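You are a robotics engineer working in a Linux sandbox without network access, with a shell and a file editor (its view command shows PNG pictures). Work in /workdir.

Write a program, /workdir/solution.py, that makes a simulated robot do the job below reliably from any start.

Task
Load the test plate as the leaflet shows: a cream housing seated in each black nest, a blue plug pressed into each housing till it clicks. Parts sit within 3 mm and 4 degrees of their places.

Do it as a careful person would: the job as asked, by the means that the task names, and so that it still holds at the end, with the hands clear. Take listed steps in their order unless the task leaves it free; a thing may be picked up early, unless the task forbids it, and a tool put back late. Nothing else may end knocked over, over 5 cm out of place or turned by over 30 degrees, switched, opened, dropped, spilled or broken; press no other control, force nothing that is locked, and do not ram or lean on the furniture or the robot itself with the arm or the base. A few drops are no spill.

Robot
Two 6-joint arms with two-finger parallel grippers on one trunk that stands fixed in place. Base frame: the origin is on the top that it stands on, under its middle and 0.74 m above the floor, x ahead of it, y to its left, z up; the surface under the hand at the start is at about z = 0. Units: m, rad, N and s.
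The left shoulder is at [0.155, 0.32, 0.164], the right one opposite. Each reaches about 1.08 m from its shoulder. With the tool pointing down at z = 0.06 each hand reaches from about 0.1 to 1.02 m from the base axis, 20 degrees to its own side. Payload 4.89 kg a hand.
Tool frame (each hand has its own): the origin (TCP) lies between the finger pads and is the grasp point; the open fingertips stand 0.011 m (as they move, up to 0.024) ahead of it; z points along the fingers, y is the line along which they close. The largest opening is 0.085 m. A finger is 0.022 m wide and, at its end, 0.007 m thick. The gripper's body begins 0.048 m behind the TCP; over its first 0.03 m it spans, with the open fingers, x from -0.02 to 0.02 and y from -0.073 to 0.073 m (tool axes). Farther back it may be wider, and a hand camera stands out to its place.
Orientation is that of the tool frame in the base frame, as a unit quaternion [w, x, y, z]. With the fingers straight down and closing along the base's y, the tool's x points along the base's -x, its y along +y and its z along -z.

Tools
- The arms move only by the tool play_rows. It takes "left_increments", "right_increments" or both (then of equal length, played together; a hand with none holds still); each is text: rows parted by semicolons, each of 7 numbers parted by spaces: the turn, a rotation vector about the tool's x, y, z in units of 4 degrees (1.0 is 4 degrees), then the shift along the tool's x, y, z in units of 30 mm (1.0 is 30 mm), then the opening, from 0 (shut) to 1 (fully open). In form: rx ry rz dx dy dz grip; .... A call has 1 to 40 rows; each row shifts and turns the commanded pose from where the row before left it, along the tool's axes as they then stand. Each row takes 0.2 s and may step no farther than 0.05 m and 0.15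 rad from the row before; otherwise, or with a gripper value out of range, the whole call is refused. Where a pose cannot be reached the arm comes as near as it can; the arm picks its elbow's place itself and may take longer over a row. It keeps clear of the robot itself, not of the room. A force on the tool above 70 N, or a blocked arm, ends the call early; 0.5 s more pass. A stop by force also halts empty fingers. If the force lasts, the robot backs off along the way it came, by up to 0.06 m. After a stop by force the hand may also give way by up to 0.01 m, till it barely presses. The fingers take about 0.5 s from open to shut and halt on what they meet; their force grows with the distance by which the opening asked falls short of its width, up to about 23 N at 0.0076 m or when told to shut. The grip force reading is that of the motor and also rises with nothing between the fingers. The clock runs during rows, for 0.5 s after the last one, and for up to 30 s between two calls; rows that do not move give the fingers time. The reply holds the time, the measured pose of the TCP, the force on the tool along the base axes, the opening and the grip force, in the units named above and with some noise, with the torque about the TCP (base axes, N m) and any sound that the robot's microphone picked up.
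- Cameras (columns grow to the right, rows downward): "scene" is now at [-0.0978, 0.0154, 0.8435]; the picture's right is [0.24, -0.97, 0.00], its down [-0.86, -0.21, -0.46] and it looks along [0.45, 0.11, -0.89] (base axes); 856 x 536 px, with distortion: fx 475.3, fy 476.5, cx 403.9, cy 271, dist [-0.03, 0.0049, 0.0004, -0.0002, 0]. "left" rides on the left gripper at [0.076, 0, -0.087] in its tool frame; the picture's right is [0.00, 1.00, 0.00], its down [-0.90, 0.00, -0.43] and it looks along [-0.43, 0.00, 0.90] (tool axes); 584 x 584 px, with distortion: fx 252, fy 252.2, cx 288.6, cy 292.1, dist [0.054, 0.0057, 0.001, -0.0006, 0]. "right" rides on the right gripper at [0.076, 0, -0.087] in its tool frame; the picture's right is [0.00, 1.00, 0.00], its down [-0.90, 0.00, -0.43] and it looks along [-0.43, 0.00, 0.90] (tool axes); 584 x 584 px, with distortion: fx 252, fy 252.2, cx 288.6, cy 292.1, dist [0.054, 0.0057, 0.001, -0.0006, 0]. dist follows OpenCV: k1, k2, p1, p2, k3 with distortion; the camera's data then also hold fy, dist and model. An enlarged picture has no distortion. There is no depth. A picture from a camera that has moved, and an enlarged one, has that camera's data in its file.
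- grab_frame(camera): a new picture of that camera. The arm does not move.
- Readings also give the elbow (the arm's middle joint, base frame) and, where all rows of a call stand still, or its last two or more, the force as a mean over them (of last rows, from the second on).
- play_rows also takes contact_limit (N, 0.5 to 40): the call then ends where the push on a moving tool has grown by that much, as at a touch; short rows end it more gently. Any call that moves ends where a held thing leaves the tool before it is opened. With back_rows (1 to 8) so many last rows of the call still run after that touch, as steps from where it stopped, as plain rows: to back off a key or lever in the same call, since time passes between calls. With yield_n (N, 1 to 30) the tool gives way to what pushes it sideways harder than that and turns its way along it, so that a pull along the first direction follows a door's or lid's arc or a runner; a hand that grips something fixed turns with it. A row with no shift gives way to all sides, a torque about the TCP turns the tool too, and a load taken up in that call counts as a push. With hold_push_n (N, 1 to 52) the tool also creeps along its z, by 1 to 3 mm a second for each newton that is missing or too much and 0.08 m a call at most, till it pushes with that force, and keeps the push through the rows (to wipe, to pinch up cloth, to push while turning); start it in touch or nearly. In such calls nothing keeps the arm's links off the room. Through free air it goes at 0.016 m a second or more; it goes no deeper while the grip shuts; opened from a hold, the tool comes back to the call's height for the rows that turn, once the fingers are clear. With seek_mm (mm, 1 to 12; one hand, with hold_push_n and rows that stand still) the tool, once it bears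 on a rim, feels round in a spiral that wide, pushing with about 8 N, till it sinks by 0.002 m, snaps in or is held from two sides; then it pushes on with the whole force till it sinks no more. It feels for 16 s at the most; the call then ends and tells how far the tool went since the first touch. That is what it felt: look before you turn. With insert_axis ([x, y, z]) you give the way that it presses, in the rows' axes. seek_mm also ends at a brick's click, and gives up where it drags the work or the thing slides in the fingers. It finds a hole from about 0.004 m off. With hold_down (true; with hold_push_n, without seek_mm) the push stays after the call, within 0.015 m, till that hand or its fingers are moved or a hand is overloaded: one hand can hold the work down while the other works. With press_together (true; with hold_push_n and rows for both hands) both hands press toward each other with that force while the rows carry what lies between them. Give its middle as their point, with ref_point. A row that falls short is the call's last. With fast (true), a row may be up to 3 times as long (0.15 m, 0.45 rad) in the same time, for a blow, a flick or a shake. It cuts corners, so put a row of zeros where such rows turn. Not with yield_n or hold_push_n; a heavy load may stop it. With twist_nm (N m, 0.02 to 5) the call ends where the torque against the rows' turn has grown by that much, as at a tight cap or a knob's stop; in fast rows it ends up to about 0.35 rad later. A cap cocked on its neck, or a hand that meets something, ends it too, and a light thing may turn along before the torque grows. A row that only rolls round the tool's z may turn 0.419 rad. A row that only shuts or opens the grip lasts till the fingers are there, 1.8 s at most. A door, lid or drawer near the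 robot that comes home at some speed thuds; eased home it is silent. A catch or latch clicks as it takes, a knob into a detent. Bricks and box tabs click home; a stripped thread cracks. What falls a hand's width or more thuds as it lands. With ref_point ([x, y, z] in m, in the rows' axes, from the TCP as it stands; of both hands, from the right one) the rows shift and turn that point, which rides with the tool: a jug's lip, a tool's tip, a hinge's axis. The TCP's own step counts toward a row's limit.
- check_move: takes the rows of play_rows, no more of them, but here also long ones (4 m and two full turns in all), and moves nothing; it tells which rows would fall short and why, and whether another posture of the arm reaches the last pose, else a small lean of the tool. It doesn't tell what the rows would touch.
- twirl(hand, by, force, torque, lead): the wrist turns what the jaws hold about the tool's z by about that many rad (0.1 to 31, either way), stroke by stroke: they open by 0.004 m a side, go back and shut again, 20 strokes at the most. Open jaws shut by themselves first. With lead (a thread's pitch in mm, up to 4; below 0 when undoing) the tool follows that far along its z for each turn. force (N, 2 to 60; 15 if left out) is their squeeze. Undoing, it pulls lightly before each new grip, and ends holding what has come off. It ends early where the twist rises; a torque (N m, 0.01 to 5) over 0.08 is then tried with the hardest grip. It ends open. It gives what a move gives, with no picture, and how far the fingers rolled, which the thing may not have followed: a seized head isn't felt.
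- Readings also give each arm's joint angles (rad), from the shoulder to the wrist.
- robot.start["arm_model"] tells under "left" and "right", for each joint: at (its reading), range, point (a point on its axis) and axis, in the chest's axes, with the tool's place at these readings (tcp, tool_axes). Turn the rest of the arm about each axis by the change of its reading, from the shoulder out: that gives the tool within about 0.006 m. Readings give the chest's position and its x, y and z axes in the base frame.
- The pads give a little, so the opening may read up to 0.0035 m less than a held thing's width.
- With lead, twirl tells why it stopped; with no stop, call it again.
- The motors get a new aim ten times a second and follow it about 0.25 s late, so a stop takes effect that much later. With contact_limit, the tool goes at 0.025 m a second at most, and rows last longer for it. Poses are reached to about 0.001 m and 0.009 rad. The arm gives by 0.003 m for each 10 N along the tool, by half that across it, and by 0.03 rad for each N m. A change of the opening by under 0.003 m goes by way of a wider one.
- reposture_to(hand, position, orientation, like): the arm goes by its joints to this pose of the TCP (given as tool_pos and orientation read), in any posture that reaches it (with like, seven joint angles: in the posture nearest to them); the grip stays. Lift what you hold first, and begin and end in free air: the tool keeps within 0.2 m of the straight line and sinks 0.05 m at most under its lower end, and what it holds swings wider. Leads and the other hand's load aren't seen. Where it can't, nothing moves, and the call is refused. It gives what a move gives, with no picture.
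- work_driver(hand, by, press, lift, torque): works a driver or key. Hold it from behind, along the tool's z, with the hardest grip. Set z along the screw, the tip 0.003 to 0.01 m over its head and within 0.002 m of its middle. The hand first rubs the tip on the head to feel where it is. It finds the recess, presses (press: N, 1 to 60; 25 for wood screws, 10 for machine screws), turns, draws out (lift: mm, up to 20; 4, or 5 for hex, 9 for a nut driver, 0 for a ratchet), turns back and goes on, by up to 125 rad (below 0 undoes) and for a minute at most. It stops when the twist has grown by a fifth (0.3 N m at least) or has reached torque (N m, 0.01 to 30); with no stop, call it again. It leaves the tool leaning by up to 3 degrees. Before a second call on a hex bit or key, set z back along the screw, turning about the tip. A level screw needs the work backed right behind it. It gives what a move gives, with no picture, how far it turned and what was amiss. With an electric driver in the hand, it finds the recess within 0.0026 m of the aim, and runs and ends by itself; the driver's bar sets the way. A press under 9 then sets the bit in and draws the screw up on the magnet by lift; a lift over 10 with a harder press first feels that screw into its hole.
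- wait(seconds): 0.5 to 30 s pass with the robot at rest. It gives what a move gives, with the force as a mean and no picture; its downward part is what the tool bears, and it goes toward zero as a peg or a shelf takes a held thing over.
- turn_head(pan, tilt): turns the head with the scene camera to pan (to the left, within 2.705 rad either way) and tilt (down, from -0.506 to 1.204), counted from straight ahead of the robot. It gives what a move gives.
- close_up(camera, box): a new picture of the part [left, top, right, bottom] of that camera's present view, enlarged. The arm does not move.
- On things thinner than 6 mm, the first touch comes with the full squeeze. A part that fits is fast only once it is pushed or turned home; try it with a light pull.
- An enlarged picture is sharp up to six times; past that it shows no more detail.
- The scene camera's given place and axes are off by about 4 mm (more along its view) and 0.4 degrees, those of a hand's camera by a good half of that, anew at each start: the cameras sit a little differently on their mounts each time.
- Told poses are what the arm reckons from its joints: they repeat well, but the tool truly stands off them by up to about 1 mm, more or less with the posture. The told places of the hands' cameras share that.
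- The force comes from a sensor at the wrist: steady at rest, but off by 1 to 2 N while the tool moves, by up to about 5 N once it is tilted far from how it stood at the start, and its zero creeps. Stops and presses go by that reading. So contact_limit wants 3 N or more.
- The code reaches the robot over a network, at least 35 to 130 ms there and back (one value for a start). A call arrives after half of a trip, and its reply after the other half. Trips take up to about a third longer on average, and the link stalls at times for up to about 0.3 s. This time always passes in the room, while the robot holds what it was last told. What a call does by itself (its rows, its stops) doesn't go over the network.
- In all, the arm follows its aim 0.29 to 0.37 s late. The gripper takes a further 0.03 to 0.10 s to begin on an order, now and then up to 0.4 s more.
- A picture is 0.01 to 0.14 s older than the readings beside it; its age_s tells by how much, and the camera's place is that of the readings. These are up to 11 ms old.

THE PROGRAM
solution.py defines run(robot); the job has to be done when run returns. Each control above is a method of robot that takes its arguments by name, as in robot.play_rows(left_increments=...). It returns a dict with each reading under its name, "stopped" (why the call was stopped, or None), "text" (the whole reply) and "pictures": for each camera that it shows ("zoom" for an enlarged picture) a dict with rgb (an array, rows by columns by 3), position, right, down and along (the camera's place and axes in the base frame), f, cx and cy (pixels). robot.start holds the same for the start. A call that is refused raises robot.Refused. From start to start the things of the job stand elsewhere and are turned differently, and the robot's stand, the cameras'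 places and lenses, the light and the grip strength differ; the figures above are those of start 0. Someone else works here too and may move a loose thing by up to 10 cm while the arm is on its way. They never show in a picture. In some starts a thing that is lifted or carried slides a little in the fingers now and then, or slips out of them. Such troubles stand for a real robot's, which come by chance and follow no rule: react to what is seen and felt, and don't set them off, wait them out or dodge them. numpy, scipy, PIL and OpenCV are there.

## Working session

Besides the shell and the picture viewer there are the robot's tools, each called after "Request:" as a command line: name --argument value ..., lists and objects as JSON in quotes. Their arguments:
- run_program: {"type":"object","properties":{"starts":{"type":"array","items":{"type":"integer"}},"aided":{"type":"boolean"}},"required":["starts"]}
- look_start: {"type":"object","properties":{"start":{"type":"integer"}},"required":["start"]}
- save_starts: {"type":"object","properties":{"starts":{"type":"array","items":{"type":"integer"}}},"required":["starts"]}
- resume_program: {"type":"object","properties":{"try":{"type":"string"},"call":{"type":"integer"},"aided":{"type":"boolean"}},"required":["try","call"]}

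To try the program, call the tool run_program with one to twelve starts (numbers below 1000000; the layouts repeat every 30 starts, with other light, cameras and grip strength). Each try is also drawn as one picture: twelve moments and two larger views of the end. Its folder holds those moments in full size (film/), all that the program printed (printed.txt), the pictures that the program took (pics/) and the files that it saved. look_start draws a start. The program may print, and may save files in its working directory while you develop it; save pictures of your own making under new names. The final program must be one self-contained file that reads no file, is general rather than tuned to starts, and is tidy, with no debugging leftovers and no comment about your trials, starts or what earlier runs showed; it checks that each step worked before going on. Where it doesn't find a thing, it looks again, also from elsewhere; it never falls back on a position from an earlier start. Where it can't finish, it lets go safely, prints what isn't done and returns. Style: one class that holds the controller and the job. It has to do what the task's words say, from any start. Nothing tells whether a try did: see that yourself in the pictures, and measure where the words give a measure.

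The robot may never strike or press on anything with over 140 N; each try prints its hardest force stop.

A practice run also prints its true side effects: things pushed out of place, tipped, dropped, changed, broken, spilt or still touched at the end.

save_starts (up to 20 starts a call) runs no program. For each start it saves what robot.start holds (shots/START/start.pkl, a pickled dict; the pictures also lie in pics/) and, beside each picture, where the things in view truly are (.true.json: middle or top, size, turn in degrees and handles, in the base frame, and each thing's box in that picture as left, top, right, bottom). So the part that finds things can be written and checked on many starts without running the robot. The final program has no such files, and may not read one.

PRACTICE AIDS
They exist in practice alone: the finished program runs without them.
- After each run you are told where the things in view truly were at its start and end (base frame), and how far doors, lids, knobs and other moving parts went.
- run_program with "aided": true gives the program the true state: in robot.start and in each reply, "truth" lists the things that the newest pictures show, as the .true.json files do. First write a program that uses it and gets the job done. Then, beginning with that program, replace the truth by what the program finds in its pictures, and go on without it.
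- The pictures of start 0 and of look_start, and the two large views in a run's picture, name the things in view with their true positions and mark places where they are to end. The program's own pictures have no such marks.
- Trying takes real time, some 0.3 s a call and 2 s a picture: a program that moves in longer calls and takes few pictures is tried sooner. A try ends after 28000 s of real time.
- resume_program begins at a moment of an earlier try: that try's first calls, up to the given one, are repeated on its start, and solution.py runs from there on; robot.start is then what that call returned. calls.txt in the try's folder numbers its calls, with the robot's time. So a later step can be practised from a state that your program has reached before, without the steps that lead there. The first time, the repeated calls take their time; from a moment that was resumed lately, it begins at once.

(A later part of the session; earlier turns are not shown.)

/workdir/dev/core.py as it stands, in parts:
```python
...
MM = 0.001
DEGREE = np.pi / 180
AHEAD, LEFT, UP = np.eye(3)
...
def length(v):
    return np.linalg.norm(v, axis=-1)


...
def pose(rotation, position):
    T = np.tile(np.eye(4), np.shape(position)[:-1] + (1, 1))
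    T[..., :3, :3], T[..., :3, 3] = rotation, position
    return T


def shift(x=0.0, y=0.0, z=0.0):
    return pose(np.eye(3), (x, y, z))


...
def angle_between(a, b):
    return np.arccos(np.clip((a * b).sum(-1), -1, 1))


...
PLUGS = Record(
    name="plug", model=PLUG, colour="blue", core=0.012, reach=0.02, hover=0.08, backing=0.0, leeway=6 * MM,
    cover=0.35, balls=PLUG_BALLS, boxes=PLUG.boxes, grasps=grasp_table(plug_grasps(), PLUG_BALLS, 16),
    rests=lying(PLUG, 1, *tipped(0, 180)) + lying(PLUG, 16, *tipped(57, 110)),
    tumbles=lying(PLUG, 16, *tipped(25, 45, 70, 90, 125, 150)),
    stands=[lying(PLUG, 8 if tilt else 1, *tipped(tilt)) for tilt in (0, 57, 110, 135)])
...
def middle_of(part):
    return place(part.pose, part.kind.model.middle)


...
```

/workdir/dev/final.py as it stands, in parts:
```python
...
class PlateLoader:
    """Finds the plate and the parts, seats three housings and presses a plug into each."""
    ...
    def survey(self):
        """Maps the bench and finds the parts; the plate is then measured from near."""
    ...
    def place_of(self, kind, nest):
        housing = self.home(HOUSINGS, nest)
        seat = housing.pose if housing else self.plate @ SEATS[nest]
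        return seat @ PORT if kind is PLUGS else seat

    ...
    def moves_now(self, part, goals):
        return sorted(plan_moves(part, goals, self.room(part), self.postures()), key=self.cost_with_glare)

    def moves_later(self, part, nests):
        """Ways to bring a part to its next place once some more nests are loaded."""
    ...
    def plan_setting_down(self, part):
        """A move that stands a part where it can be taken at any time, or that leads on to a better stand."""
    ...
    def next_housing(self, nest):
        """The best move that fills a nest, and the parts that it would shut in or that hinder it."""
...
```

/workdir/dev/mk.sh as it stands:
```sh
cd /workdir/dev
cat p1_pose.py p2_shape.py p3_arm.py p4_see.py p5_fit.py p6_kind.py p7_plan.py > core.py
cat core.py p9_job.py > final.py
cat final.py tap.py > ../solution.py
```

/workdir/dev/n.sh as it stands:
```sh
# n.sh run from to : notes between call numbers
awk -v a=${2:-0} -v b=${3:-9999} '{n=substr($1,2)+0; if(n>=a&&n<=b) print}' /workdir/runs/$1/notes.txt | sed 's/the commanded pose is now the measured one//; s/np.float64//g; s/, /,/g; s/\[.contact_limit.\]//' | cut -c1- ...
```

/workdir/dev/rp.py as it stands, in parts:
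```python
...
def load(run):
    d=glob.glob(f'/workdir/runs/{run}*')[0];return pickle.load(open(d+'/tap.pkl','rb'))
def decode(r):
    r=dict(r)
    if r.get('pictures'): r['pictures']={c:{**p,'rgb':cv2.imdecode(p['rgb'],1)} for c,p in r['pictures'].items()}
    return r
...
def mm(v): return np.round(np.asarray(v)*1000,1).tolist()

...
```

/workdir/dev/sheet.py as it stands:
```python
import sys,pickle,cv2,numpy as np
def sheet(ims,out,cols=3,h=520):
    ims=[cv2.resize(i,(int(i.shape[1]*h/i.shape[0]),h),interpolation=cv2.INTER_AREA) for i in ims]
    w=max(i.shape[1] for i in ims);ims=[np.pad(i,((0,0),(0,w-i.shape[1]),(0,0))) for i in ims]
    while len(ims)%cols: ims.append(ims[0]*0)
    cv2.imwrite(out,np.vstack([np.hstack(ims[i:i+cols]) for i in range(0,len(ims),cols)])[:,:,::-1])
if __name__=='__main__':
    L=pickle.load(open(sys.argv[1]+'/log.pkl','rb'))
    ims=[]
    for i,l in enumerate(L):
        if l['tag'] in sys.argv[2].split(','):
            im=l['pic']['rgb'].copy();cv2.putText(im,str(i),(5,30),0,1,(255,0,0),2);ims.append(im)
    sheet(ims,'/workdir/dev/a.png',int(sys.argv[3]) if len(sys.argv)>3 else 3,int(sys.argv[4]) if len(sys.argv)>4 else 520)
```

Request:
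run_program --starts '[115,116,117,118,119,120,121,122,123,124,125,126]'

```text
start 115: the program ran to its end; ended at 586 s after 224 calls; force stops 0; side effects: none; picture: runs/037_start115/film.png
truly, at the start (base frame, m): valve housing middle [0.113, 0.654, 0.057], turned -136.0 degrees; valve housing middle [0.305, 0.717, 0.06], turned -97.0 degrees; valve housing middle [0.401, 0.706, 0.06], turned -97.0 degrees; test plug middle [0.162, 0.338, 0.013], turned 11.0 degrees; test plug middle [0.448, 0.4, 0.013], turned 169.0 degrees; test plug middle [0.196, 0.26, 0.013], turned -36.0 degrees; retaining cap middle [0.388, 0.027, 0.012], turned 90.0 degrees; diaphragm middle [0.388, -0.04, 0.012], turned 90.0 degrees; plunger middle [0.388, -0.12, 0.018], turned 90.0 degrees; retaining cap middle [0.318, 0.027, 0.012], turned 90.0 degrees; diaphragm middle [0.318, -0.04, 0.012], turned 90.0 degrees; diaphragm tray middle [0.318, -0.005, 0.005], turned -90.0 degrees; plunger middle [0.318, -0.12, 0.018], turned 90.0 degrees; plunger holder middle [0.318, -0.12, 0.007], turned -90.0 degrees; retaining cap middle [0.248, 0.027, 0.012], turned 90.0 degrees; plug tray middle [0.328, 0.165, 0.006], turned -90.0 degrees
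truly, at the end (base frame, m): valve housing middle [0.335, 0.526, 0.083], turned -180.0 degrees; valve housing middle [0.335, 0.416, 0.083], turned -180.0 degrees; valve housing middle [0.333, 0.304, 0.083], turned -180.0 degrees; test plug middle [0.34, 0.416, 0.116], turned -123.0 degrees; test plug middle [0.34, 0.526, 0.116], turned 169.0 degrees; test plug middle [0.338, 0.304, 0.116], turned -35.0 degrees
setback: the housing has slipped out
setback: the hand doesn't get down to the plug

start 116: the program ran to its end; ended at 357 s after 162 calls; force stops 0; side effects: none; picture: runs/037_start116/film.png
truly, at the start (base frame, m): valve housing middle [0.256, 0.42, 0.06], turned -90.0 degrees; valve housing middle [0.353, 0.42, 0.06], turned -90.0 degrees; valve housing middle [0.2, 0.24, 0.052], turned -94.0 degrees; test plug middle [0.441, 0.048, 0.015], turned 176.0 degrees; test plug middle [0.507, -0.147, 0.013], turned -49.0 degrees; test plug middle [0.14, 0.07, 0.013], turned 106.0 degrees; pocket tray middle [0.353, 0.418, 0.011], turned -90.0 degrees; leaflet middle [0.632, 0.15, 0.133], turned -90.0 degrees; plug tray middle [0.328, -0.135, 0.006], turned -90.0 degrees
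truly, at the end (base frame, m): valve housing middle [0.335, 0.115, 0.083], turned -180.0 degrees; valve housing middle [0.334, 0.005, 0.083], turned 180.0 degrees; valve housing middle [0.334, 0.226, 0.083], turned -180.0 degrees; test plug middle [0.34, 0.115, 0.116], turned 174.0 degrees; test plug middle [0.339, 0.005, 0.116], turned -27.0 degrees; test plug middle [0.339, 0.226, 0.116], turned 125.0 degrees

start 117: the program ran to its end; ended at 352 s after 153 calls; force stops 0; side effects: none; picture: runs/037_start117/film.png
truly, at the start (base frame, m): valve housing middle [0.192, 0.217, 0.052], turned 99.0 degrees; valve housing middle [0.364, 0.415, 0.06], turned -85.0 degrees; valve housing middle [0.461, 0.423, 0.06], turned -85.0 degrees; test plug middle [0.345, -0.169, 0.017], turned 136.0 degrees; test plug middle [0.324, -0.099, 0.015], turned 39.0 degrees; test plug middle [0.098, -0.088, 0.013], turned 25.0 degrees; leaflet middle [0.615, 0.066, 0.133], turned -85.0 degrees; pocket tray middle [0.365, 0.413, 0.011], turned -85.0 degrees; plug tray middle [0.371, -0.147, 0.006], turned -84.0 degrees
truly, at the end (base frame, m): valve housing middle [0.333, 0.224, 0.083], turned 180.0 degrees; valve housing middle [0.333, 0.115, 0.083], turned 180.0 degrees; valve housing middle [0.333, 0.003, 0.083], turned 180.0 degrees; test plug middle [0.338, 0.224, 0.116], turned 158.0 degrees; test plug middle [0.338, 0.115, 0.116], turned -52.0 degrees; test plug middle [0.338, 0.003, 0.116], turned 25.0 degrees

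start 118: the program ran to its end; ended at 439 s after 195 calls; force stops 0; side effects: none; picture: runs/037_start118/film.png
truly, at the start (base frame, m): valve housing middle [0.071, 0.723, 0.057], turned 170.0 degrees; valve housing middle [0.254, 0.796, 0.06], turned -92.0 degrees; valve housing middle [0.351, 0.793, 0.06], turned -92.0 degrees; test plug middle [0.198, 0.445, 0.013], turned 154.0 degrees; test plug middle [0.449, 0.38, 0.013], turned -67.0 degrees; test plug middle [0.476, 0.518, 0.013], turned -166.0 degrees; plunger middle [0.388, -0.02, 0.018], turned 90.0 degrees; diaphragm middle [0.388, 0.06, 0.012], turned 90.0 degrees; retaining cap middle [0.388, 0.127, 0.012], turned 90.0 degrees; plunger middle [0.318, -0.02, 0.018], turned 90.0 degrees; diaphragm middle [0.318, 0.06, 0.012], turned 90.0 degrees; retaining cap middle [0.318, 0.127, 0.012], turned 90.0 degrees; plunger holder middle [0.318, -0.02, 0.007], turned -90.0 degrees; diaphragm tray middle [0.318, 0.095, 0.005], turned -90.0 degrees; leaflet middle [0.612, -0.185, 0.133], turned -90.0 degrees; plunger middle [0.248, -0.02, 0.018], turned 90.0 degrees
truly, at the end (base frame, m): valve housing middle [0.334, 0.625, 0.083], turned -180.0 degrees; valve housing middle [0.333, 0.515, 0.083], turned -180.0 degrees; valve housing middle [0.334, 0.405, 0.083], turned 180.0 degrees; test plug middle [0.338, 0.515, 0.116], turned 149.0 degrees; test plug middle [0.339, 0.405, 0.116], turned -53.0 degrees; test plug middle [0.339, 0.625, 0.116], turned -121.0 degrees
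setback: the plug can't be taken as planned

start 119: the program ran to its end; ended at 420 s after 163 calls; force stops 0; side effects: none; picture: runs/037_start119/film.png
truly, at the start (base frame, m): valve housing middle [0.141, 0.809, 0.057], turned -125.0 degrees; valve housing middle [0.327, 0.815, 0.06], turned -95.0 degrees; valve housing middle [0.424, 0.807, 0.06], turned -95.0 degrees; test plug middle [0.148, 0.518, 0.013], turned -99.0 degrees; test plug middle [0.528, 0.357, 0.013], turned -44.0 degrees; test plug middle [0.441, 0.489, 0.015], turned -68.0 degrees; retaining cap middle [0.388, 0.127, 0.012], turned 90.0 degrees; diaphragm middle [0.388, 0.06, 0.012], turned 90.0 degrees; pocket tray middle [0.327, 0.813, 0.011], turned -95.0 degrees; plunger middle [0.388, -0.02, 0.018], turned 90.0 degrees; retaining cap middle [0.318, 0.127, 0.012], turned 90.0 degrees; diaphragm middle [0.318, 0.06, 0.012], turned 90.0 degrees; plunger middle [0.318, -0.02, 0.018], turned 90.0 degrees; diaphragm tray middle [0.318, 0.095, 0.005], turned -90.0 degrees; plunger holder middle [0.318, -0.02, 0.007], turned -90.0 degrees; leaflet middle [0.612, -0.185, 0.133], turned -90.0 degrees
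truly, at the end (base frame, m): valve housing middle [0.334, 0.625, 0.083], turned -180.0 degrees; valve housing middle [0.333, 0.515, 0.083], turned 180.0 degrees; valve housing middle [0.334, 0.403, 0.083], turned 180.0 degrees; test plug middle [0.148, 0.518, 0.013], turned -99.0 degrees; test plug middle [0.339, 0.403, 0.116], turned -67.0 degrees; test plug middle [0.338, 0.515, 0.116], turned -48.0 degrees
not done: no plug in nest 1

start 120: the program ran to its end; ended at 367 s after 160 calls; force stops 0; side effects: none; picture: runs/037_start120/film.png
truly, at the start (base frame, m): valve housing middle [0.104, 0.216, 0.052], turned 8.0 degrees; valve housing middle [0.307, 0.367, 0.06], turned -91.0 degrees; valve housing middle [0.483, 0.418, 0.057], turned 0.0 degrees; test plug middle [0.361, -0.152, 0.017], turned -5.0 degrees; test plug middle [0.103, 0.02, 0.013], turned 11.0 degrees; test plug middle [0.158, -0.005, 0.013], turned 151.0 degrees; leaflet middle [0.527, 0.042, 0.133], turned -90.0 degrees; pocket tray middle [0.307, 0.365, 0.011], turned -91.0 degrees; plug tray middle [0.293, -0.171, 0.006], turned -80.0 degrees
truly, at the end (base frame, m): valve housing middle [0.283, 0.175, 0.083], turned -180.0 degrees; valve housing middle [0.284, -0.046, 0.083], turned -180.0 degrees; valve housing middle [0.283, 0.065, 0.083], turned 179.0 degrees; test plug middle [0.289, -0.046, 0.116], turned 39.0 degrees; test plug middle [0.288, 0.175, 0.116], turned 12.0 degrees; test plug middle [0.288, 0.065, 0.116], turned 147.0 degrees

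start 121: the program ran to its end; ended at 560 s after 230 calls; force stops 0; side effects: none; picture: runs/037_start121/film.png
truly, at the start (base frame, m): valve housing middle [0.218, 0.42, 0.06], turned -93.0 degrees; valve housing middle [0.179, 0.219, 0.052], turned -123.0 degrees; valve housing middle [0.412, 0.411, 0.06], turned -93.0 degrees; test plug middle [0.138, -0.071, 0.013], turned 14.0 degrees; test plug middle [0.544, -0.173, 0.013], turned 92.0 degrees; test plug middle [0.187, -0.18, 0.013], turned -99.0 degrees; pocket tray middle [0.315, 0.414, 0.011], turned -93.0 degrees; leaflet middle [0.631, 0.159, 0.133], turned -89.0 degrees; plug tray middle [0.328, -0.135, 0.006], turned -90.0 degrees
truly, at the end (base frame, m): valve housing middle [0.334, 0.005, 0.083], turned 180.0 degrees; valve housing middle [0.333, 0.225, 0.083], turned -180.0 degrees; valve housing middle [0.334, 0.116, 0.083], turned 180.0 degrees; test plug middle [0.338, 0.225, 0.116], turned 81.0 degrees; test plug middle [0.339, 0.116, 0.116], turned 114.0 degrees; test plug middle [0.339, 0.005, 0.116], turned -76.0 degrees
setback: the housing has slipped out

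start 122: the program ran to its end; ended at 441 s after 167 calls; force stops 0; side effects: none; picture: runs/037_start122/film.png
truly, at the start (base frame, m): valve housing middle [0.13, 0.67, 0.057], turned -129.0 degrees; valve housing middle [0.283, 0.797, 0.06], turned -90.0 degrees; valve housing middle [0.38, 0.798, 0.06], turned -90.0 degrees; test plug middle [0.217, 0.363, 0.013], turned 145.0 degrees; test plug middle [0.529, 0.29, 0.013], turned -88.0 degrees; test plug middle [0.456, 0.344, 0.013], turned 148.0 degrees; leaflet middle [0.612, -0.185, 0.133], turned -90.0 degrees; pocket tray middle [0.283, 0.796, 0.011], turned -90.0 degrees; plunger middle [0.388, -0.02, 0.018], turned 90.0 degrees; diaphragm middle [0.388, 0.06, 0.012], turned 90.0 degrees; retaining cap middle [0.388, 0.127, 0.012], turned 90.0 degrees; plunger middle [0.318, -0.02, 0.018], turned 90.0 degrees; diaphragm middle [0.318, 0.06, 0.012], turned 90.0 degrees; plunger holder middle [0.318, -0.02, 0.007], turned -90.0 degrees; retaining cap middle [0.318, 0.127, 0.012], turned 90.0 degrees; diaphragm tray middle [0.318, 0.095, 0.005], turned -90.0 degrees
truly, at the end (base frame, m): valve housing middle [0.333, 0.624, 0.083], turned 180.0 degrees; valve housing middle [0.335, 0.404, 0.083], turned -180.0 degrees; valve housing middle [0.334, 0.514, 0.083], turned -180.0 degrees; test plug middle [0.34, 0.404, 0.116], turned 77.0 degrees; test plug middle [0.338, 0.624, 0.116], turned 2.0 degrees; test plug middle [0.339, 0.514, 0.116], turned 148.0 degrees
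setback: the housing can't be taken as planned

start 123: the program ran to its end; ended at 352 s after 145 calls; force stops 0; side effects: none; picture: runs/037_start123/film.png
truly, at the start (base frame, m): valve housing middle [0.162, 0.237, 0.052], turned 84.0 degrees; valve housing middle [0.364, 0.364, 0.06], turned -87.0 degrees; valve housing middle [0.461, 0.368, 0.06], turned -87.0 degrees; test plug middle [0.497, -0.021, 0.013], turned 167.0 degrees; test plug middle [0.482, 0.097, 0.013], turned 58.0 degrees; test plug middle [0.422, -0.217, 0.017], turned 88.0 degrees; leaflet middle [0.632, 0.1, 0.133], turned -90.0 degrees; pocket tray middle [0.364, 0.362, 0.011], turned -87.0 degrees
truly, at the end (base frame, m): valve housing middle [0.334, 0.176, 0.083], turned -180.0 degrees; valve housing middle [0.335, -0.046, 0.083], turned -180.0 degrees; valve housing middle [0.333, 0.064, 0.083], turned -180.0 degrees; test plug middle [0.338, 0.064, 0.116], turned -148.0 degrees; test plug middle [0.339, 0.176, 0.116], turned 80.0 degrees; test plug middle [0.34, -0.046, 0.116], turned 110.0 degrees

start 124: the program ran to its end; ended at 455 s after 182 calls; force stops 0; side effects: none; picture: runs/037_start124/film.png
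truly, at the start (base frame, m): valve housing middle [0.048, 0.69, 0.057], turned -132.0 degrees; valve housing middle [0.229, 0.657, 0.06], turned -96.0 degrees; valve housing middle [0.326, 0.648, 0.06], turned -96.0 degrees; test plug middle [0.396, 0.245, 0.013], turned 67.0 degrees; test plug middle [0.492, 0.17, 0.013], turned 53.0 degrees; test plug middle [0.133, 0.26, 0.013], turned -57.0 degrees; retaining cap middle [0.338, -0.023, 0.012], turned 90.0 degrees; diaphragm middle [0.338, -0.09, 0.012], turned 90.0 degrees; retaining cap middle [0.268, -0.023, 0.012], turned 90.0 degrees; plug tray middle [0.278, 0.115, 0.006], turned -90.0 degrees; plunger middle [0.338, -0.17, 0.018], turned 90.0 degrees; diaphragm tray middle [0.268, -0.055, 0.005], turned -90.0 degrees; diaphragm middle [0.268, -0.09, 0.012], turned 90.0 degrees
truly, at the end (base frame, m): valve housing middle [0.285, 0.476, 0.083], turned 180.0 degrees; valve housing middle [0.284, 0.256, 0.083], turned -180.0 degrees; valve housing middle [0.283, 0.367, 0.083], turned -179.0 degrees; test plug middle [0.289, 0.256, 0.116], turned 112.0 degrees; test plug middle [0.29, 0.476, 0.116], turned 98.0 degrees; test plug middle [0.288, 0.367, 0.116], turned -78.0 degrees
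setback: the plug isn't held as it should be

start 125: the program ran to its end; ended at 376 s after 166 calls; force stops 0; side effects: none; picture: runs/037_start125/film.png
truly, at the start (base frame, m): valve housing middle [0.226, 0.683, 0.06], turned -85.0 degrees; valve housing middle [0.322, 0.692, 0.06], turned -85.0 degrees; valve housing middle [0.419, 0.701, 0.06], turned -85.0 degrees; test plug middle [0.513, 0.161, 0.013], turned 78.0 degrees; test plug middle [0.204, 0.369, 0.013], turned 55.0 degrees; test plug middle [0.301, 0.103, 0.013], turned 16.0 degrees; retaining cap middle [0.388, 0.027, 0.012], turned 90.0 degrees; diaphragm middle [0.388, -0.04, 0.012], turned 90.0 degrees; retaining cap middle [0.318, 0.027, 0.012], turned 90.0 degrees; diaphragm middle [0.318, -0.04, 0.012], turned 90.0 degrees; diaphragm tray middle [0.318, -0.005, 0.005], turned -90.0 degrees; plunger middle [0.388, -0.12, 0.018], turned 90.0 degrees; plunger middle [0.318, -0.12, 0.018], turned 90.0 degrees; retaining cap middle [0.248, 0.027, 0.012], turned 90.0 degrees; diaphragm middle [0.248, -0.04, 0.012], turned 90.0 degrees; plunger holder middle [0.318, -0.12, 0.007], turned -90.0 degrees
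truly, at the end (base frame, m): valve housing middle [0.334, 0.526, 0.083], turned 180.0 degrees; valve housing middle [0.333, 0.415, 0.083], turned 180.0 degrees; valve housing middle [0.333, 0.305, 0.083], turned 180.0 degrees; test plug middle [0.339, 0.526, 0.116], turned 168.0 degrees; test plug middle [0.338, 0.305, 0.116], turned 54.0 degrees; test plug middle [0.338, 0.415, 0.116], turned 60.0 degrees
setback: the plug isn't held as it should be

start 126: the program ran to its end; ended at 507 s after 202 calls; force stops 0; side effects: none; picture: runs/037_start126/film.png
truly, at the start (base frame, m): valve housing middle [0.222, 0.727, 0.06], turned -89.0 degrees; valve housing middle [0.168, 0.558, 0.051], turned -36.0 degrees; valve housing middle [0.416, 0.729, 0.06], turned -89.0 degrees; test plug middle [0.145, 0.258, 0.013], turned 59.0 degrees; test plug middle [0.489, 0.234, 0.013], turned -124.0 degrees; test plug middle [0.441, 0.335, 0.015], turned -125.0 degrees; retaining cap middle [0.388, 0.027, 0.012], turned 90.0 degrees; retaining cap middle [0.318, 0.027, 0.012], turned 90.0 degrees; diaphragm middle [0.388, -0.04, 0.012], turned 90.0 degrees; diaphragm middle [0.318, -0.04, 0.012], turned 90.0 degrees; diaphragm tray middle [0.318, -0.005, 0.005], turned -90.0 degrees; retaining cap middle [0.248, 0.027, 0.012], turned 90.0 degrees; plug tray middle [0.328, 0.165, 0.006], turned -90.0 degrees; plunger middle [0.388, -0.12, 0.018], turned 90.0 degrees; diaphragm middle [0.248, -0.04, 0.012], turned 90.0 degrees; plunger middle [0.318, -0.12, 0.018], turned 90.0 degrees
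truly, at the end (base frame, m): valve housing middle [0.333, 0.415, 0.083], turned 180.0 degrees; valve housing middle [0.333, 0.526, 0.083], turned -180.0 degrees; valve housing middle [0.332, 0.305, 0.083], turned 180.0 degrees; test plug middle [0.337, 0.305, 0.116], turned 13.0 degrees; test plug middle [0.338, 0.415, 0.116], turned -35.0 degrees; test plug middle [0.338, 0.526, 0.116], turned -126.0 degrees
setback: the housing has slipped out
```

```bash
cd /workdir/runs; cat 037_start119/printed.txt; ls 037_start119/pics | tr '\n' ' '; cut -c1-70 037_start119/calls.txt | awk '{printf "%s | ", $0} END {print ""}' | cut -c1-3000; ls -d 0*_start{29,59,89} 2>/dev/null; sh ../dev/n.sh 031_start89 0 30 150
```

```text
not done: no plug in nest 1
000_left.json 000_left.png 000_right.json 000_right.png 000_scene.json 000_scene.png 008_left.json 008_left.png 012_left.json 012_left.png 014_scene.json 014_scene.png 019_right.json 019_right.png 023_right.json 023_right.png 028_left.json 028_left.png 033_left.json 033_left.png 034_zoom.json 034_zoom.png 040_left.json 040_left.png 049_left.json 049_left.png 058_left.json 058_left.png 062_left.json 062_left.png 071_left.json 071_left.png 079_left.json 079_left.png 083_left.json 083_left.png 092_left.json 092_left.png 100_left.json 100_left.png 105_left.json 105_left.png 106_zoom.json 106_zoom.png 114_left.json 114_left.png 115_zoom.json 115_zoom.png 123_left.json 123_left.png 127_left.json 127_left.png 128_zoom.json 128_zoom.png 136_left.json 136_left.png 137_zoom.json 137_zoom.png 144_left.json 144_left.png 149_left.json 149_left.png 150_zoom.json 150_zoom.png 155_left.json 155_left.png 158_left.json 158_left.png 165_left.json 165_left.png 171_left.json 171_left.png 172_zoom.json 172_zoom.png 177_left.json 177_left.png 180_left.json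 180_left.png 186_left.json 186_left.png 187_zoom.json 187_zoom.png 192_left.json 192_left.png 195_left.json 195_left.png 1 1.4 s play_rows | 2 2.5 s play_rows | 3 6.1 s play_rows | 4 14.3 s play_rows | 5 15.6 s wait | 6 15.6 s grab_frame | 7 24.6 s play_rows | 8 25.7 s wait | 9 25.8 s grab_frame | 10 26.9 s wait | 11 27.0 s grab_frame | 12 30.9 s play_rows | 13 36.1 s play_rows | 14 37.2 s wait | 15 37.3 s grab_frame | 16 43.2 s play_rows | 17 44.3 s wait | 18 44.4 s grab_frame | 19 65.0 s play_rows | 20 68.8 s play_rows | 21 70.0 s wait | 22 70.1 s grab_frame | 23 75.7 s play_rows | 24 76.8 s wait | 25 76.8 s grab_frame | 26 77.0 s close_up | 27 86.0 s play_rows | 28 91.2 s play_rows | 29 92.2 s wait | 30 92.3 s grab_frame | 31 94.6 s play_rows | 32 99.6 s play_rows | 33 101.1 s play_rows | 34 103.3 s play_rows | 35 107.1 s play_rows | 36 108.1 s wait | 37 108.2 s grab_frame | 38 113.5 s play_rows | 39 115.4 s play_rows | 40 117.7 s play_rows | 41 119.0 s play_rows | 42 121.4 s play_rows | 43 122.5 s wait | 44 122.5 s grab_frame | 45 130.7 s play_rows | 46 131.8 s wait | 47 131.9 s grab_frame | 48 134.3 s play_rows | 49 139.2 s play_rows | 50 140.7 s play_rows | 51 142.8 s play_rows | 52 149.7 s play_rows | 53 150.7 s wait | 54 150.8 s grab_frame | 55 155.8 s play_rows | 56 157.7 s play_rows | 57 160.1 s play_rows | 58 161.4 s play_rows | 59 163.8 s play_rows | 60 164.9 s wait | 61 164.9 s grab_frame | 62 170.7 s play_rows | 63 171.8 s wait | 64 171.9 s grab_frame | 65 174.1 s play_rows | 66 179.0 s play_rows | 67 180.4 s play_rows | 68 182.5 s play_rows | 69 190.4 s play_rows | 70 191.4 s wait | 71 191.5 s grab_frame | 72 196.1 s play_rows | 73 198.0 s play_rows | 74 200.4 s play_rows | 75 201.7 s play_rows | 76 204.1 s play_rows | 77 205.2 s wait | 78 205.2 s grab_frame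 | 79 219.8 s play_rows | 80 222.8 s play_rows | 81 223.9 s wait | 82 224.0 s grab_frame | 83 224.2 s close_up | 84 225.6 s play_rows | 85 229.7 s play_rows | 86 231.3 s play_rows | 87 233.4 s play_rows | 88 237.4 s play_rows | 89 238.5 s wait | 90 238.6 s grab_frame | 91 239.2 s close_up | 92 241.8 s play_rows | 93 243.4 s play_rows | 94 246.6 s play_rows | 95 248.3 s play_rows | 96 250.5 s play_rows | 97 251.6 s wait | 98 251.7 s grab_frame | 99 263.3 s play_rows | 100 264.4 s wait | 101 264.4 s grab_frame | 102 264.6 s close_up | 103 266.1 s play_rows | 104 270.2 s play_rows | 105 272.5 s play_rows | 106 274.6 s play_rows | 107 279.4 s play_rows | 108 280.5 s wait | 109 280.6 s grab_frame | 110 281.4 s close_up | 111 284.4 s play_rows | 112 286.1 s play_rows | 113 289.2 s play_rows | 114 290.6 s play_rows | 115 292.7 s play_rows | 116 293.8 s wait | 117 293.9 s grab_frame | 118 303.8 s play_rows | 119 305.5 s play_rows | 120 306.8 s wait | 121 306.9 s grab_frame | 122 307.1 s close_up | 123 317.0 s play_rows | 124 318.8 s play_rows | 125 319.9 s wait | 126 320.0 s grab_frame | 127 322.8 s play_rows | 128 323.9 s wait | 129 324.0 s grab_frame | 130 328.8 s play_rows | 131 330.4 s play_rows | 132 331.5 s play_rows | 133 332.9 s play_rows | 134 335.0 s play_rows | 135 336.1 s wait | 136 336.2 s gr
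015_start59
028_start59
031_start89
[18 t47] plate [353.9,514.6,-0.0] -0.9 True leaflet [523.4,629.9,-0.1]
[18 t47] mounts {'left': ([-1.6,-1.6,2.5],0.78),'right': ([0.6,1.2,-1.0],0.79)}
[18 t47] identify [0.33,0.26,0.29,0.51,0.54,0.34]
[18 t47] found housing[422.9,806.1,56.8] y-93.7 t2.5 | err[-0.1,-0.9,-3.2] y-95.0 t0
[18 t47] found housing[139.7,809.1,56.4] y-125.6 t8.6 | err[-1.3,0.1,-0.6] y-125.0 t6
[18 t47] found housing[325.4,813.8,58.4] y-93.2 t3.1 | err[-1.6,-1.2,-1.6] y-95.0 t0
[18 t47] found plug[526.4,358.9,10.5] y-0.0 t0.7 | err[-0.6,1.9,-2.5] y-44.0 t0
[18 t47] found plug[145.9,514.4,4.0] y0.0 t1.2 | err[-1.1,-3.6,-9.0] y-99.0 t0
[18 t47] found plug[439.4,496.8,7.3] y0.5 t8.5 | err[-0.6,7.8,-7.7] y-68.0 t11
[22 t73] plate [353.8,514.4,-0.0] 0.1 True leaflet [523.7,630.1,-0.1]
[22 t73] mounts {'left': ([-1.6,-1.6,2.5],0.78),'right': ([0.6,1.2,-1.0],0.79)}
[26 t79] again plug[440.3,489.2,15.6] y0.9 t11.0 | err[0.3,0.2,0.6] y-68.0 t11 ([0.51],[]) ([0.74],[])
[26 t79] MOVE left housing [147.1,811.6] > 0 [334.1,624.4] cost 0.27 lean 9 g4 8.8s
[30 t96] again housing[140.3,807.8,56.1] y-124.8 t5.8 | err[-0.7,-1.2,-0.9] y-125.0 t6 ([0.29],[0.42,0.26,0.23])
```

View /workdir/runs/037_start119/film.png

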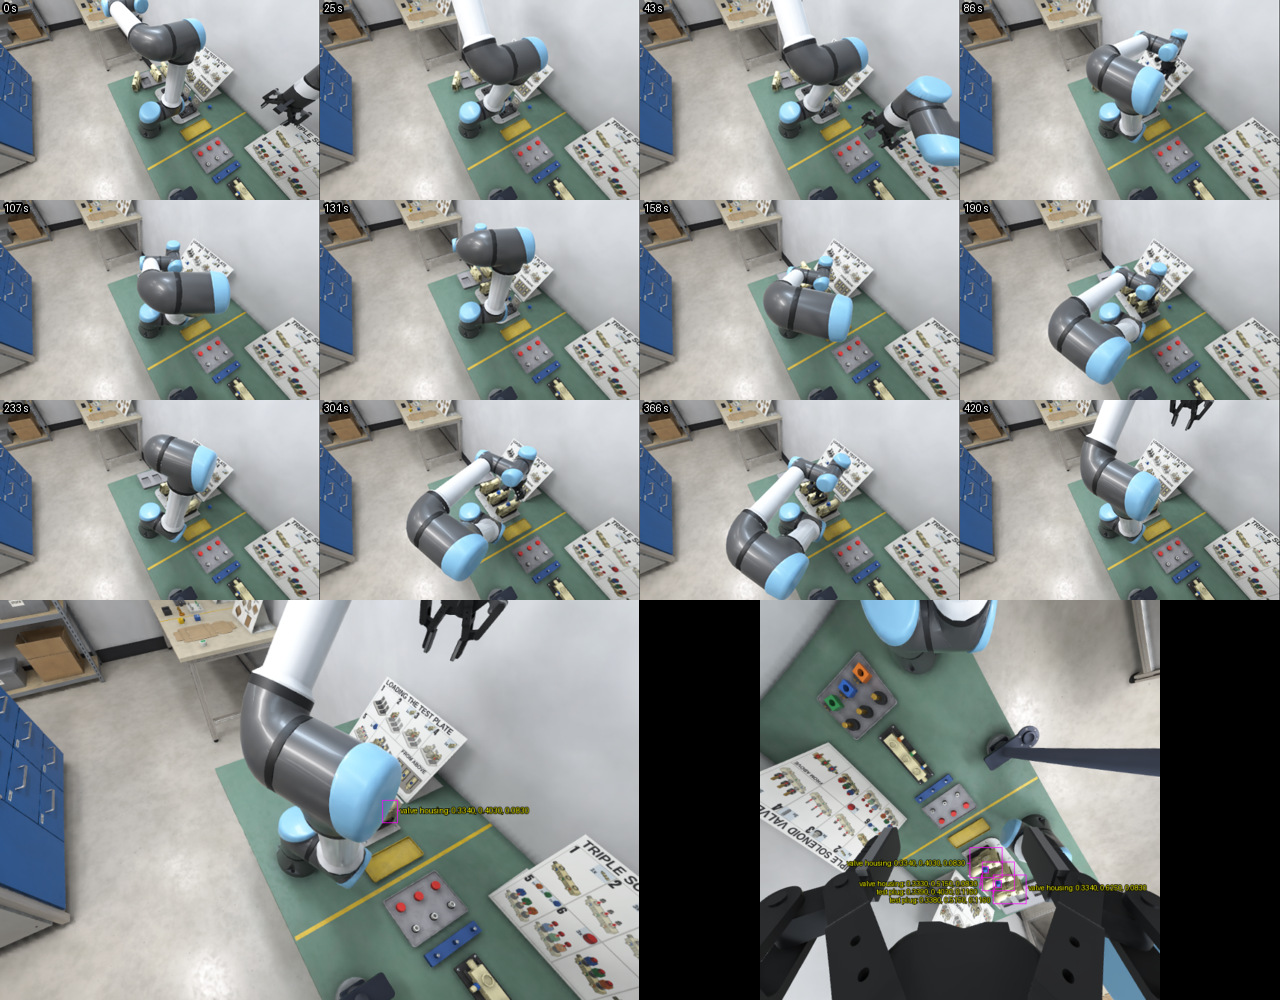

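```bash
cd /workdir/dev; sh mk.sh; cat rs.py; cat w5.py
```

```text
# rs.py RUN CALL : replays a tap up to the first choose_move at or after CALL and pickles the state
import sys,pickle,glob
run_,call=sys.argv[1],int(sys.argv[2])
src=sys.argv[3] if len(sys.argv)>3 else '/workdir/solution.py'
exec(open(src).read())
L=pickle.load(open(glob.glob(f'/workdir/runs/{run_}*')[0]+'/tap.pkl','rb'))
def decode(r):
    r=dict(r)
    if r.get('pictures'): r['pictures']={c:{**p,'rgb':cv2.imdecode(p['rgb'],1)} for c,p in r['pictures'].items()}
    return r
class Done(BaseException): pass
class Fake:
    class Refused(Exception): pass
    def __init__(s): s.start=decode(L[0][2]);s.log=[0];s.truth=[]
    def __getattr__(s,name):
        def call(**a):
            n,aa,r=L[len(s.log)]
            if n!=name: print('DIVERGED',len(s.log),n,name);raise Done
            s.log.append(0)
            if r.get('truth'): s.truth=r['truth']
            return decode(r)
        return call
class R(Dev):
    def choose_move(s):
        if len(s.robot.log)-1>=call:
            d={k:v for k,v in vars(s).items() if k in vars(PlateLoader(s.robot)) and k!='robot'}
            d['reading']={k:v for k,v in d['reading'].items() if k!='pictures'}
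            d['parts']=[Record(**{**vars(p),'kind':p.kind.name}) for p in d['parts']]
            pickle.dump(d,open(f'/workdir/dev/st_{run_}_{call}.pkl','wb'));raise Done
        return super().choose_move()
try: R(Fake()).work()
except Done: print('done',run_)
exec(open('rp.py').read())
import collections
def why(j,part,hand):
    kind=part.kind;G=kind.grasps;T=part.pose;tools=T@G.tool
    lean=angle_between(tools[:,:3,2],-UP)
    obs=j.room(part);names=['trunk']*4+['plate','leaflet','walls']+[p.kind.name+str(mm(middle_of(p)[:2])) for p in j.parts if p is not part]
    sw=free_swings(hand,j.joints(hand)[0],obs+obstacles_of([part]))
    print(hand,'swing',round(j.joints(hand)[0],2),np.round(sw,2))
    out=[]
    for k in np.flatnonzero(lean<75*DEGREE):
        q=solve(hand,tools[k])[0]
        if not ((q>JOINT_LOW)&(q<JOINT_HIGH)).all(): continue
        res=[]
        for nm,TT,balls in (('shut',tools[k],G.shut[k]),('open',tools[k],G.open[k]),('back',tools[k]@shift(z=-kind.hover/3),G.open[k]),('hover',tools[k]@shift(z=-kind.hover),G.open[k])):
            qq=solve(hand,TT)[0]
            res.append((clearance(hand,qq,balls,[])[0],nm,'self'))
            for n,o in zip(names+['floor'],obs+[floor(0)]):
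                g=clearance(hand,qq,balls,[o])[0]
                if g<res[0][0] : 
                    gb=room_gaps(place(TT,balls[:,:3]),balls[:,3],[o])
                    res.append((g,nm,n+(f'/ball{gb.argmin()-len(gb)}' if abs(gb.min()-g)<1e-4 else '/arm')))
        res.sort()
        out.append((res[0][0],k,lean[k],q[0],res[:1]+[r for r in res if r[2].split('/')[0]!=res[0][2].split('/')[0]][:1]))
    out.sort(key=lambda o:-o[0])
    for g,k,l,s,res in out[:6]: print('  g',k,'w',round(G.width[k]*1000),'lean',round(l/DEGREE),'swing',round(s,2),[(round(a*1000),b,c) for a,b,c in res])
for name,pt in (('034_start105_99',(0.42,0.18)),('034_start108_95',(0.32,0.32)),('034_start112_76',(0.2,0.545)),('034_start109_277',(0.475,0.52))):
    j=job_of(name);part=min(j.parts,key=lambda p:length(middle_of(p)[:2]-pt)+(0.05 if p.kind is PLUGS else 0))
    print('==',name,part.kind.name,mm(middle_of(part)),'leaflet',mm(j.fixtures[1].pose[:3,3]),'plate',mm(j.plate[:3,3]))
    for hand in SIDE: why(j,part,hand)
```

Request:
run_program --starts '[119]' --aided true

```text
start 119: the program ran to its end; ended at 385 s after 166 calls; force stops 0; side effects: none; picture: runs/038_start119/film.png
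truly, at the start (base frame, m): valve housing middle [0.141, 0.809, 0.057], turned -125.0 degrees; valve housing middle [0.327, 0.815, 0.06], turned -95.0 degrees; valve housing middle [0.424, 0.807, 0.06], turned -95.0 degrees; test plug middle [0.148, 0.518, 0.013], turned -99.0 degrees; test plug middle [0.528, 0.357, 0.013], turned -44.0 degrees; test plug middle [0.441, 0.489, 0.015], turned -68.0 degrees; retaining cap middle [0.388, 0.127, 0.012], turned 90.0 degrees; diaphragm middle [0.388, 0.06, 0.012], turned 90.0 degrees; pocket tray middle [0.327, 0.813, 0.011], turned -95.0 degrees; plunger middle [0.388, -0.02, 0.018], turned 90.0 degrees; retaining cap middle [0.318, 0.127, 0.012], turned 90.0 degrees; diaphragm middle [0.318, 0.06, 0.012], turned 90.0 degrees; plunger middle [0.318, -0.02, 0.018], turned 90.0 degrees; diaphragm tray middle [0.318, 0.095, 0.005], turned -90.0 degrees; plunger holder middle [0.318, -0.02, 0.007], turned -90.0 degrees; leaflet middle [0.612, -0.185, 0.133], turned -90.0 degrees
truly, at the end (base frame, m): valve housing middle [0.333, 0.624, 0.083], turned 180.0 degrees; valve housing middle [0.333, 0.404, 0.083], turned -180.0 degrees; valve housing middle [0.334, 0.515, 0.083], turned 180.0 degrees; test plug middle [0.338, 0.404, 0.116], turned -146.0 degrees; test plug middle [0.339, 0.515, 0.116], turned 46.0 degrees; test plug middle [0.338, 0.624, 0.116], turned -46.0 degrees
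```

```bash
cd /workdir/dev; grep -E "MOVE|found|again plug|leaflet" ../runs/038_start119/notes.txt | sed 's/, /,/g' | cut -c1-150; grep -E "MOVE" ../runs/031_start89/notes.txt | sed 's/, /,/g' | cut -c1-150; head -c 600 ../runs/037_start119/calls.txt; cat ../runs/037_start119/pics/149_left.json; cd ../runs/037_start119/pics; python - <<'EOF'
import sys;sys.path.insert(0,'/workdir/dev')
from sheet import sheet
import cv2
sheet([cv2.imread(f)[...,::-1] for f in ('008_left.png','012_left.png','028_left.png','149_left.png','150_zoom.png','171_left.png')],'/workdir/dev/a.png',3,500)
EOF
```

```text
[18 t45] plate [354.3,513.3,0.0] 0.0 True leaflet [526.4,624.1,-0.3]
[18 t45] found housing[140.2,807.6,48.4] y-124.9 t7.9 | err[-0.8,-1.4,-8.6] y-125.0 t6
[18 t45] found housing[423.6,804.6,55.1] y-94.6 t1.3 | err[-0.4,-2.4,-4.9] y-95.0 t0
[18 t45] found housing[326.5,812.8,53.9] y-94.0 t2.2 | err[-0.5,-2.2,-6.1] y-95.0 t0
[18 t45] found plug[146.2,515.3,9.1] y0.1 t2.8 | err[-1.8,-2.7,-3.9] y-99.0 t0
[18 t45] found plug[527.5,356.1,10.2] y0.0 t1.4 | err[-0.5,-0.9,-2.8] y-44.0 t0
[18 t45] found plug[442.8,452.2,43.4] y0.0 t4.5 | err[1.8,-36.8,28.4] y-68.0 t11
[22 t76] plate [354.9,513.5,0.0] 0.1 True leaflet [526.6,624.4,-0.4]
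[26 t82] again plug[440.6,488.1,15.6] y0.2 t11.4 | err[-0.4,-0.9,0.6] y-68.0 t11 ([-0.0],[0.57,0.54,0.49]) ([0.82],[])
[26 t82] MOVE left housing [147.4,807.6] > 0 [332.9,623.4] cost 0.24 lean 8 g4 11.9s
[44 t132] MOVE left housing [422.6,805.1] > 1 [333.0,514.4] cost 0.35 lean 1 g4 4.1s
[61 t175] MOVE left plug [146.3,516.0] > None [480.0,300.0] cost 2.21 lean 32 g488 5.1s
[66 t191] again plug[148.7,518.6,14.9] y0.1 t5.6 | err[0.7,0.6,1.9] y-99.0 t0 ([0.48],[]) ([0.76],[])
[80 t219] again plug[481.4,298.4,14.0] y-0.3 t0.0 | err[0.4,0.4,1.0] y-168.0 t0 ([0.53],[]) ([0.84],[])
[80 t219] MOVE left housing [325.6,814.5] > 2 [333.1,404.5] cost 0.38 lean 2 g4 1.4s
[98 t260] MOVE left plug [438.1,488.1] > 0 [336.5,624.0] cost 0.64 lean 11 g815 3.3s
[103 t270] again plug[440.4,488.9,15.6] y0.2 t11.3 | err[-0.6,-0.1,0.6] y-68.0 t11 ([0.47],[]) ([0.73],[])
[118 t300] MOVE left plug [527.8,356.1] > 1 [337.7,514.3] cost 0.37 lean 1 g653 1.5s
[122 t307] again plug[527.6,356.5,14.0] y-0.0 t0.0 | err[-0.4,-0.5,1.0] y-44.0 t0 ([0.6],[]) ([0.79],[])
[137 t335] MOVE left plug [481.4,298.4] > 2 [337.5,404.2] cost 0.29 lean 0 g815 0.4s
[141 t340] again plug[481.6,298.4,14.0] y-0.3 t0.0 | err[0.6,0.4,1.0] y-168.0 t0 ([0.59],[]) ([0.78],[])
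[26 t79] MOVE left housing [147.1,811.6] > 0 [334.1,624.4] cost 0.27 lean 9 g4 8.8s
[44 t128] MOVE left housing [325.0,816.6] > 1 [334.5,515.3] cost 0.35 lean 3 g4 5.2s
[61 t177] MOVE left plug [145.9,514.1] > None [600.0,380.0] cost 2.21 lean 34 g596 9.7s
[81 t233] MOVE left housing [421.5,807.9] > 2 [334.6,405.1] cost 0.34 lean 3 g4 2.1s
[99 t291] MOVE left plug [600.0,376.8] > 0 [338.4,625.2] cost 1.17 lean 22 g219 5.5s
[120 t340] MOVE left plug [526.5,359.0] > 1 [338.9,515.2] cost 0.37 lean 1 g221 2.2s
[139 t375] MOVE left plug [437.9,489.1] > 2 [338.3,404.0] cost 0.94 lean 22 g6 0.8s
1 1.4 s play_rows
2 2.5 s play_rows
3 6.1 s play_rows
4 14.3 s play_rows
5 15.6 s wait
6 15.6 s grab_frame
7 24.6 s play_rows
8 25.7 s wait
9 25.8 s grab_frame
10 26.9 s wait
11 27.0 s grab_frame
12 30.9 s play_rows
13 36.1 s play_rows
14 37.2 s wait
15 37.3 s grab_frame
16 43.2 s play_rows
17 44.3 s wait
18 44.4 s grab_frame
19 65.0 s play_rows
20 68.8 s play_rows
21 70.0 s wait
22 70.1 s grab_frame
23 75.7 s play_rows
24 76.8 s wait
25 76.8 s grab_frame
26 77.0 s close_up
27 86.0 s play_rows
28 91.2 s play_rows
29 92.2 s wait
30 92.3 s grab_frame
31 94.6 s play_rows
32 99.6 s play_rows
33 10{"position": [0.187, 0.439, 0.3041], "right": [0.028, 0.9709, 0.2378], "down": [0.9804, -0.0731, 0.183], "along": [0.195, 0.228, -0.9539], "f": 252.0, "cx": 288.6, "cy": 292.1, "fy": 252.2, "dist": [0.054, 0.0057, 0.001, -0.0006, 0], "model": "radial", "age_s": 0.036}
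```

View /workdir/dev/a.png

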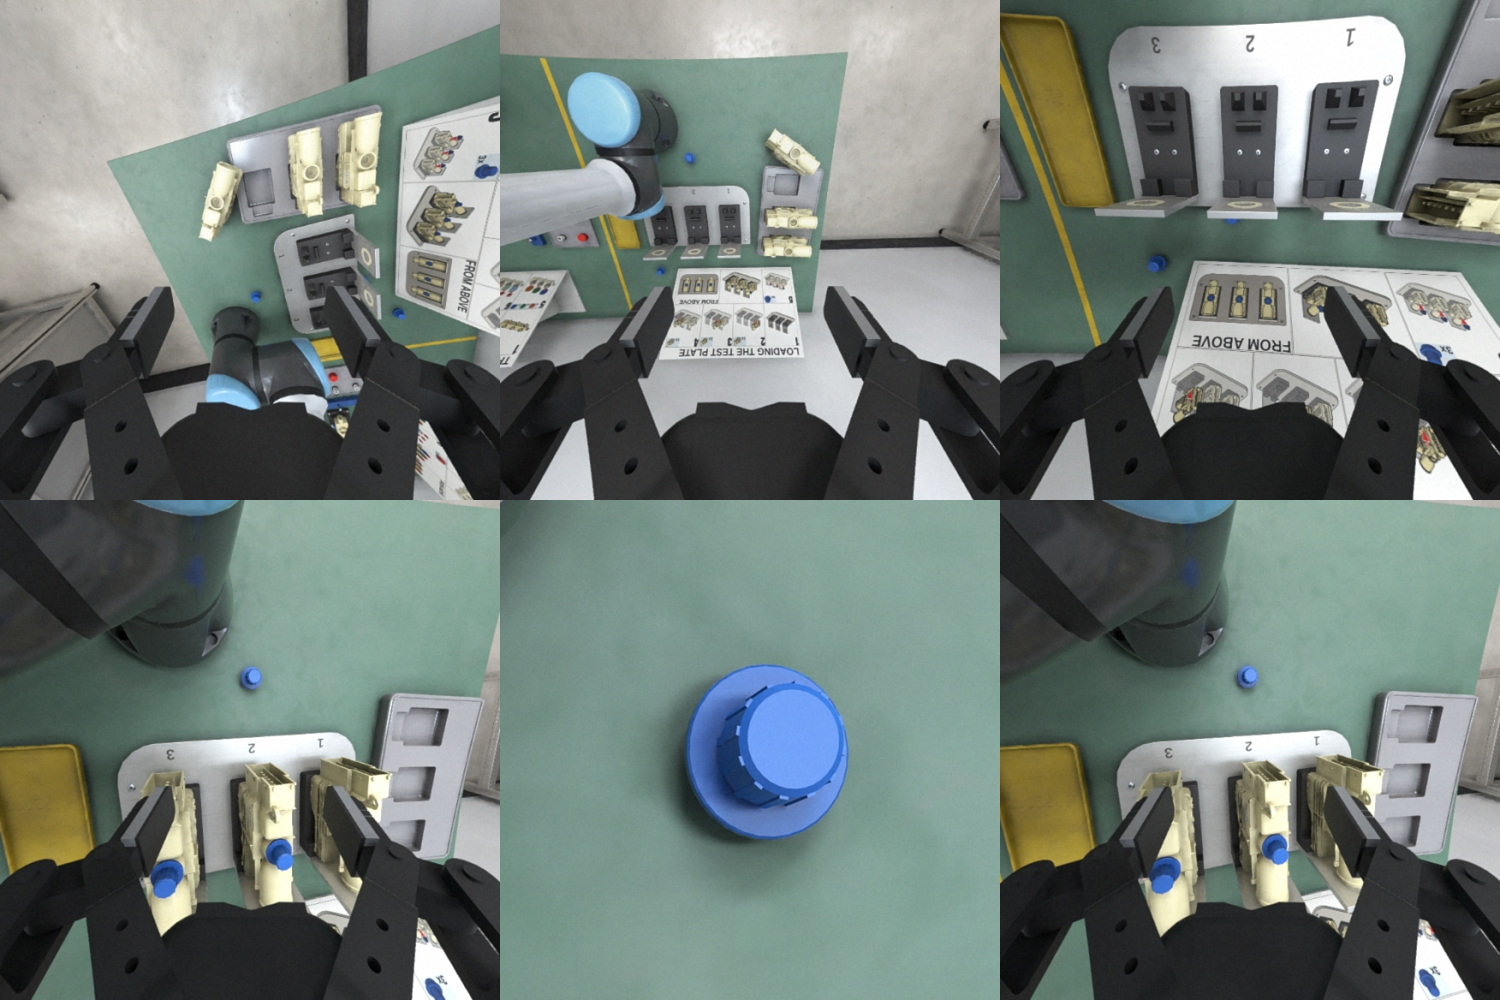

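```bash
cd /workdir/dev; cat > w14.py <<'EOF'
exec(open('rp.py').read())
import json
L=load('038_start119')
files=sorted(glob.glob('/workdir/runs/037_start119/pics/*.png'))[3:]
class Done(BaseException): pass
class Fake:
    class Refused(Exception): pass
    def __init__(s): s.start=decode(L[0][2]);s.n=0;s.k=0
    def __getattr__(s,name):
        def call(**a):
            s.n+=1;n,aa,r=L[s.n];r=decode(r)
            assert n==name
            if n=='grab_frame' and s.n<=18:
                f=files[s.k];s.k+=1;r['pictures']={a['camera']:{**json.load(open(f[:-3]+'json')),'rgb':cv2.imread(f)[...,::-1].copy()}}
            return r
        return call
j=PlateLoader(Fake());j.survey()
for p in j.parts: print(p.kind.name,mm(middle_of(p)),round(angle_between(p.pose[:3,2],UP)/DEGREE),p.margin)
d={k:v for k,v in vars(j).items() if k!='robot'};d['reading']={k:v for k,v in d['reading'].items() if k!='pictures'}
d['parts']=[Record(**{**vars(p),'kind':p.kind.name}) for p in d['parts']]
pickle.dump(d,open('st_037_start119_22.pkl','wb'))
plug=min(j.parts,key=lambda p:length(middle_of(p)[:2]-(.148,.518)))
for nest in range(3):
    print('nest',nest,'later',[round(m.cost,2) for m in j.moves_later(plug,[nest])],'now',[round(m.cost,2) for m in j.moves_now(plug,[shift(.48,.3)])])
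    best,h=j.next_housing(nest);print([(p.kind.name,mm(middle_of(p))) for p in h], j.plan_setting_down(plug) is not None)
    best.part.pose,best.part.nest,best.part.margin=best.goal,nest,MM
print('end',[round(m.cost,2) for m in j.moves_now(plug,[j.place_of(PLUGS,0)])])
plug.pose=shift(.148,.518,.001);plug.margin=MM
print('end true',[round(m.cost,2) for m in j.moves_now(plug,[j.place_of(PLUGS,0)])])
EOF
python w14.py
```

```text
housing [140.8, 807.3, 53.2] 8 0.006
housing [423.1, 805.9, 55.4] 2 0.006
housing [325.5, 813.1, 57.2] 2 0.006
plug [527.4, 355.5, 10.0] 1 0.006
plug [146.7, 516.0, 10.7] 2 0.006
plug [442.8, 451.5, 43.3] 4 0.006
nest 0 later [np.float64(1.79), np.float64(1.94), np.float64(1.94), np.float64(1.94), np.float64(2.57), np.float64(2.57)] now [np.float64(1.9), np.float64(2.05), np.float64(2.05), np.float64(2.05)]
[] True
nest 1 later [np.float64(1.86), np.float64(2.01), np.float64(2.01), np.float64(2.01)] now [np.float64(1.9), np.float64(2.05), np.float64(2.05), np.float64(2.05)]
[] True
nest 2 later [] now [np.float64(2.06), np.float64(2.21), np.float64(2.21), np.float64(2.21)]
[('plug', [146.7, 516.0, 10.7])] True
end []
end true []
```

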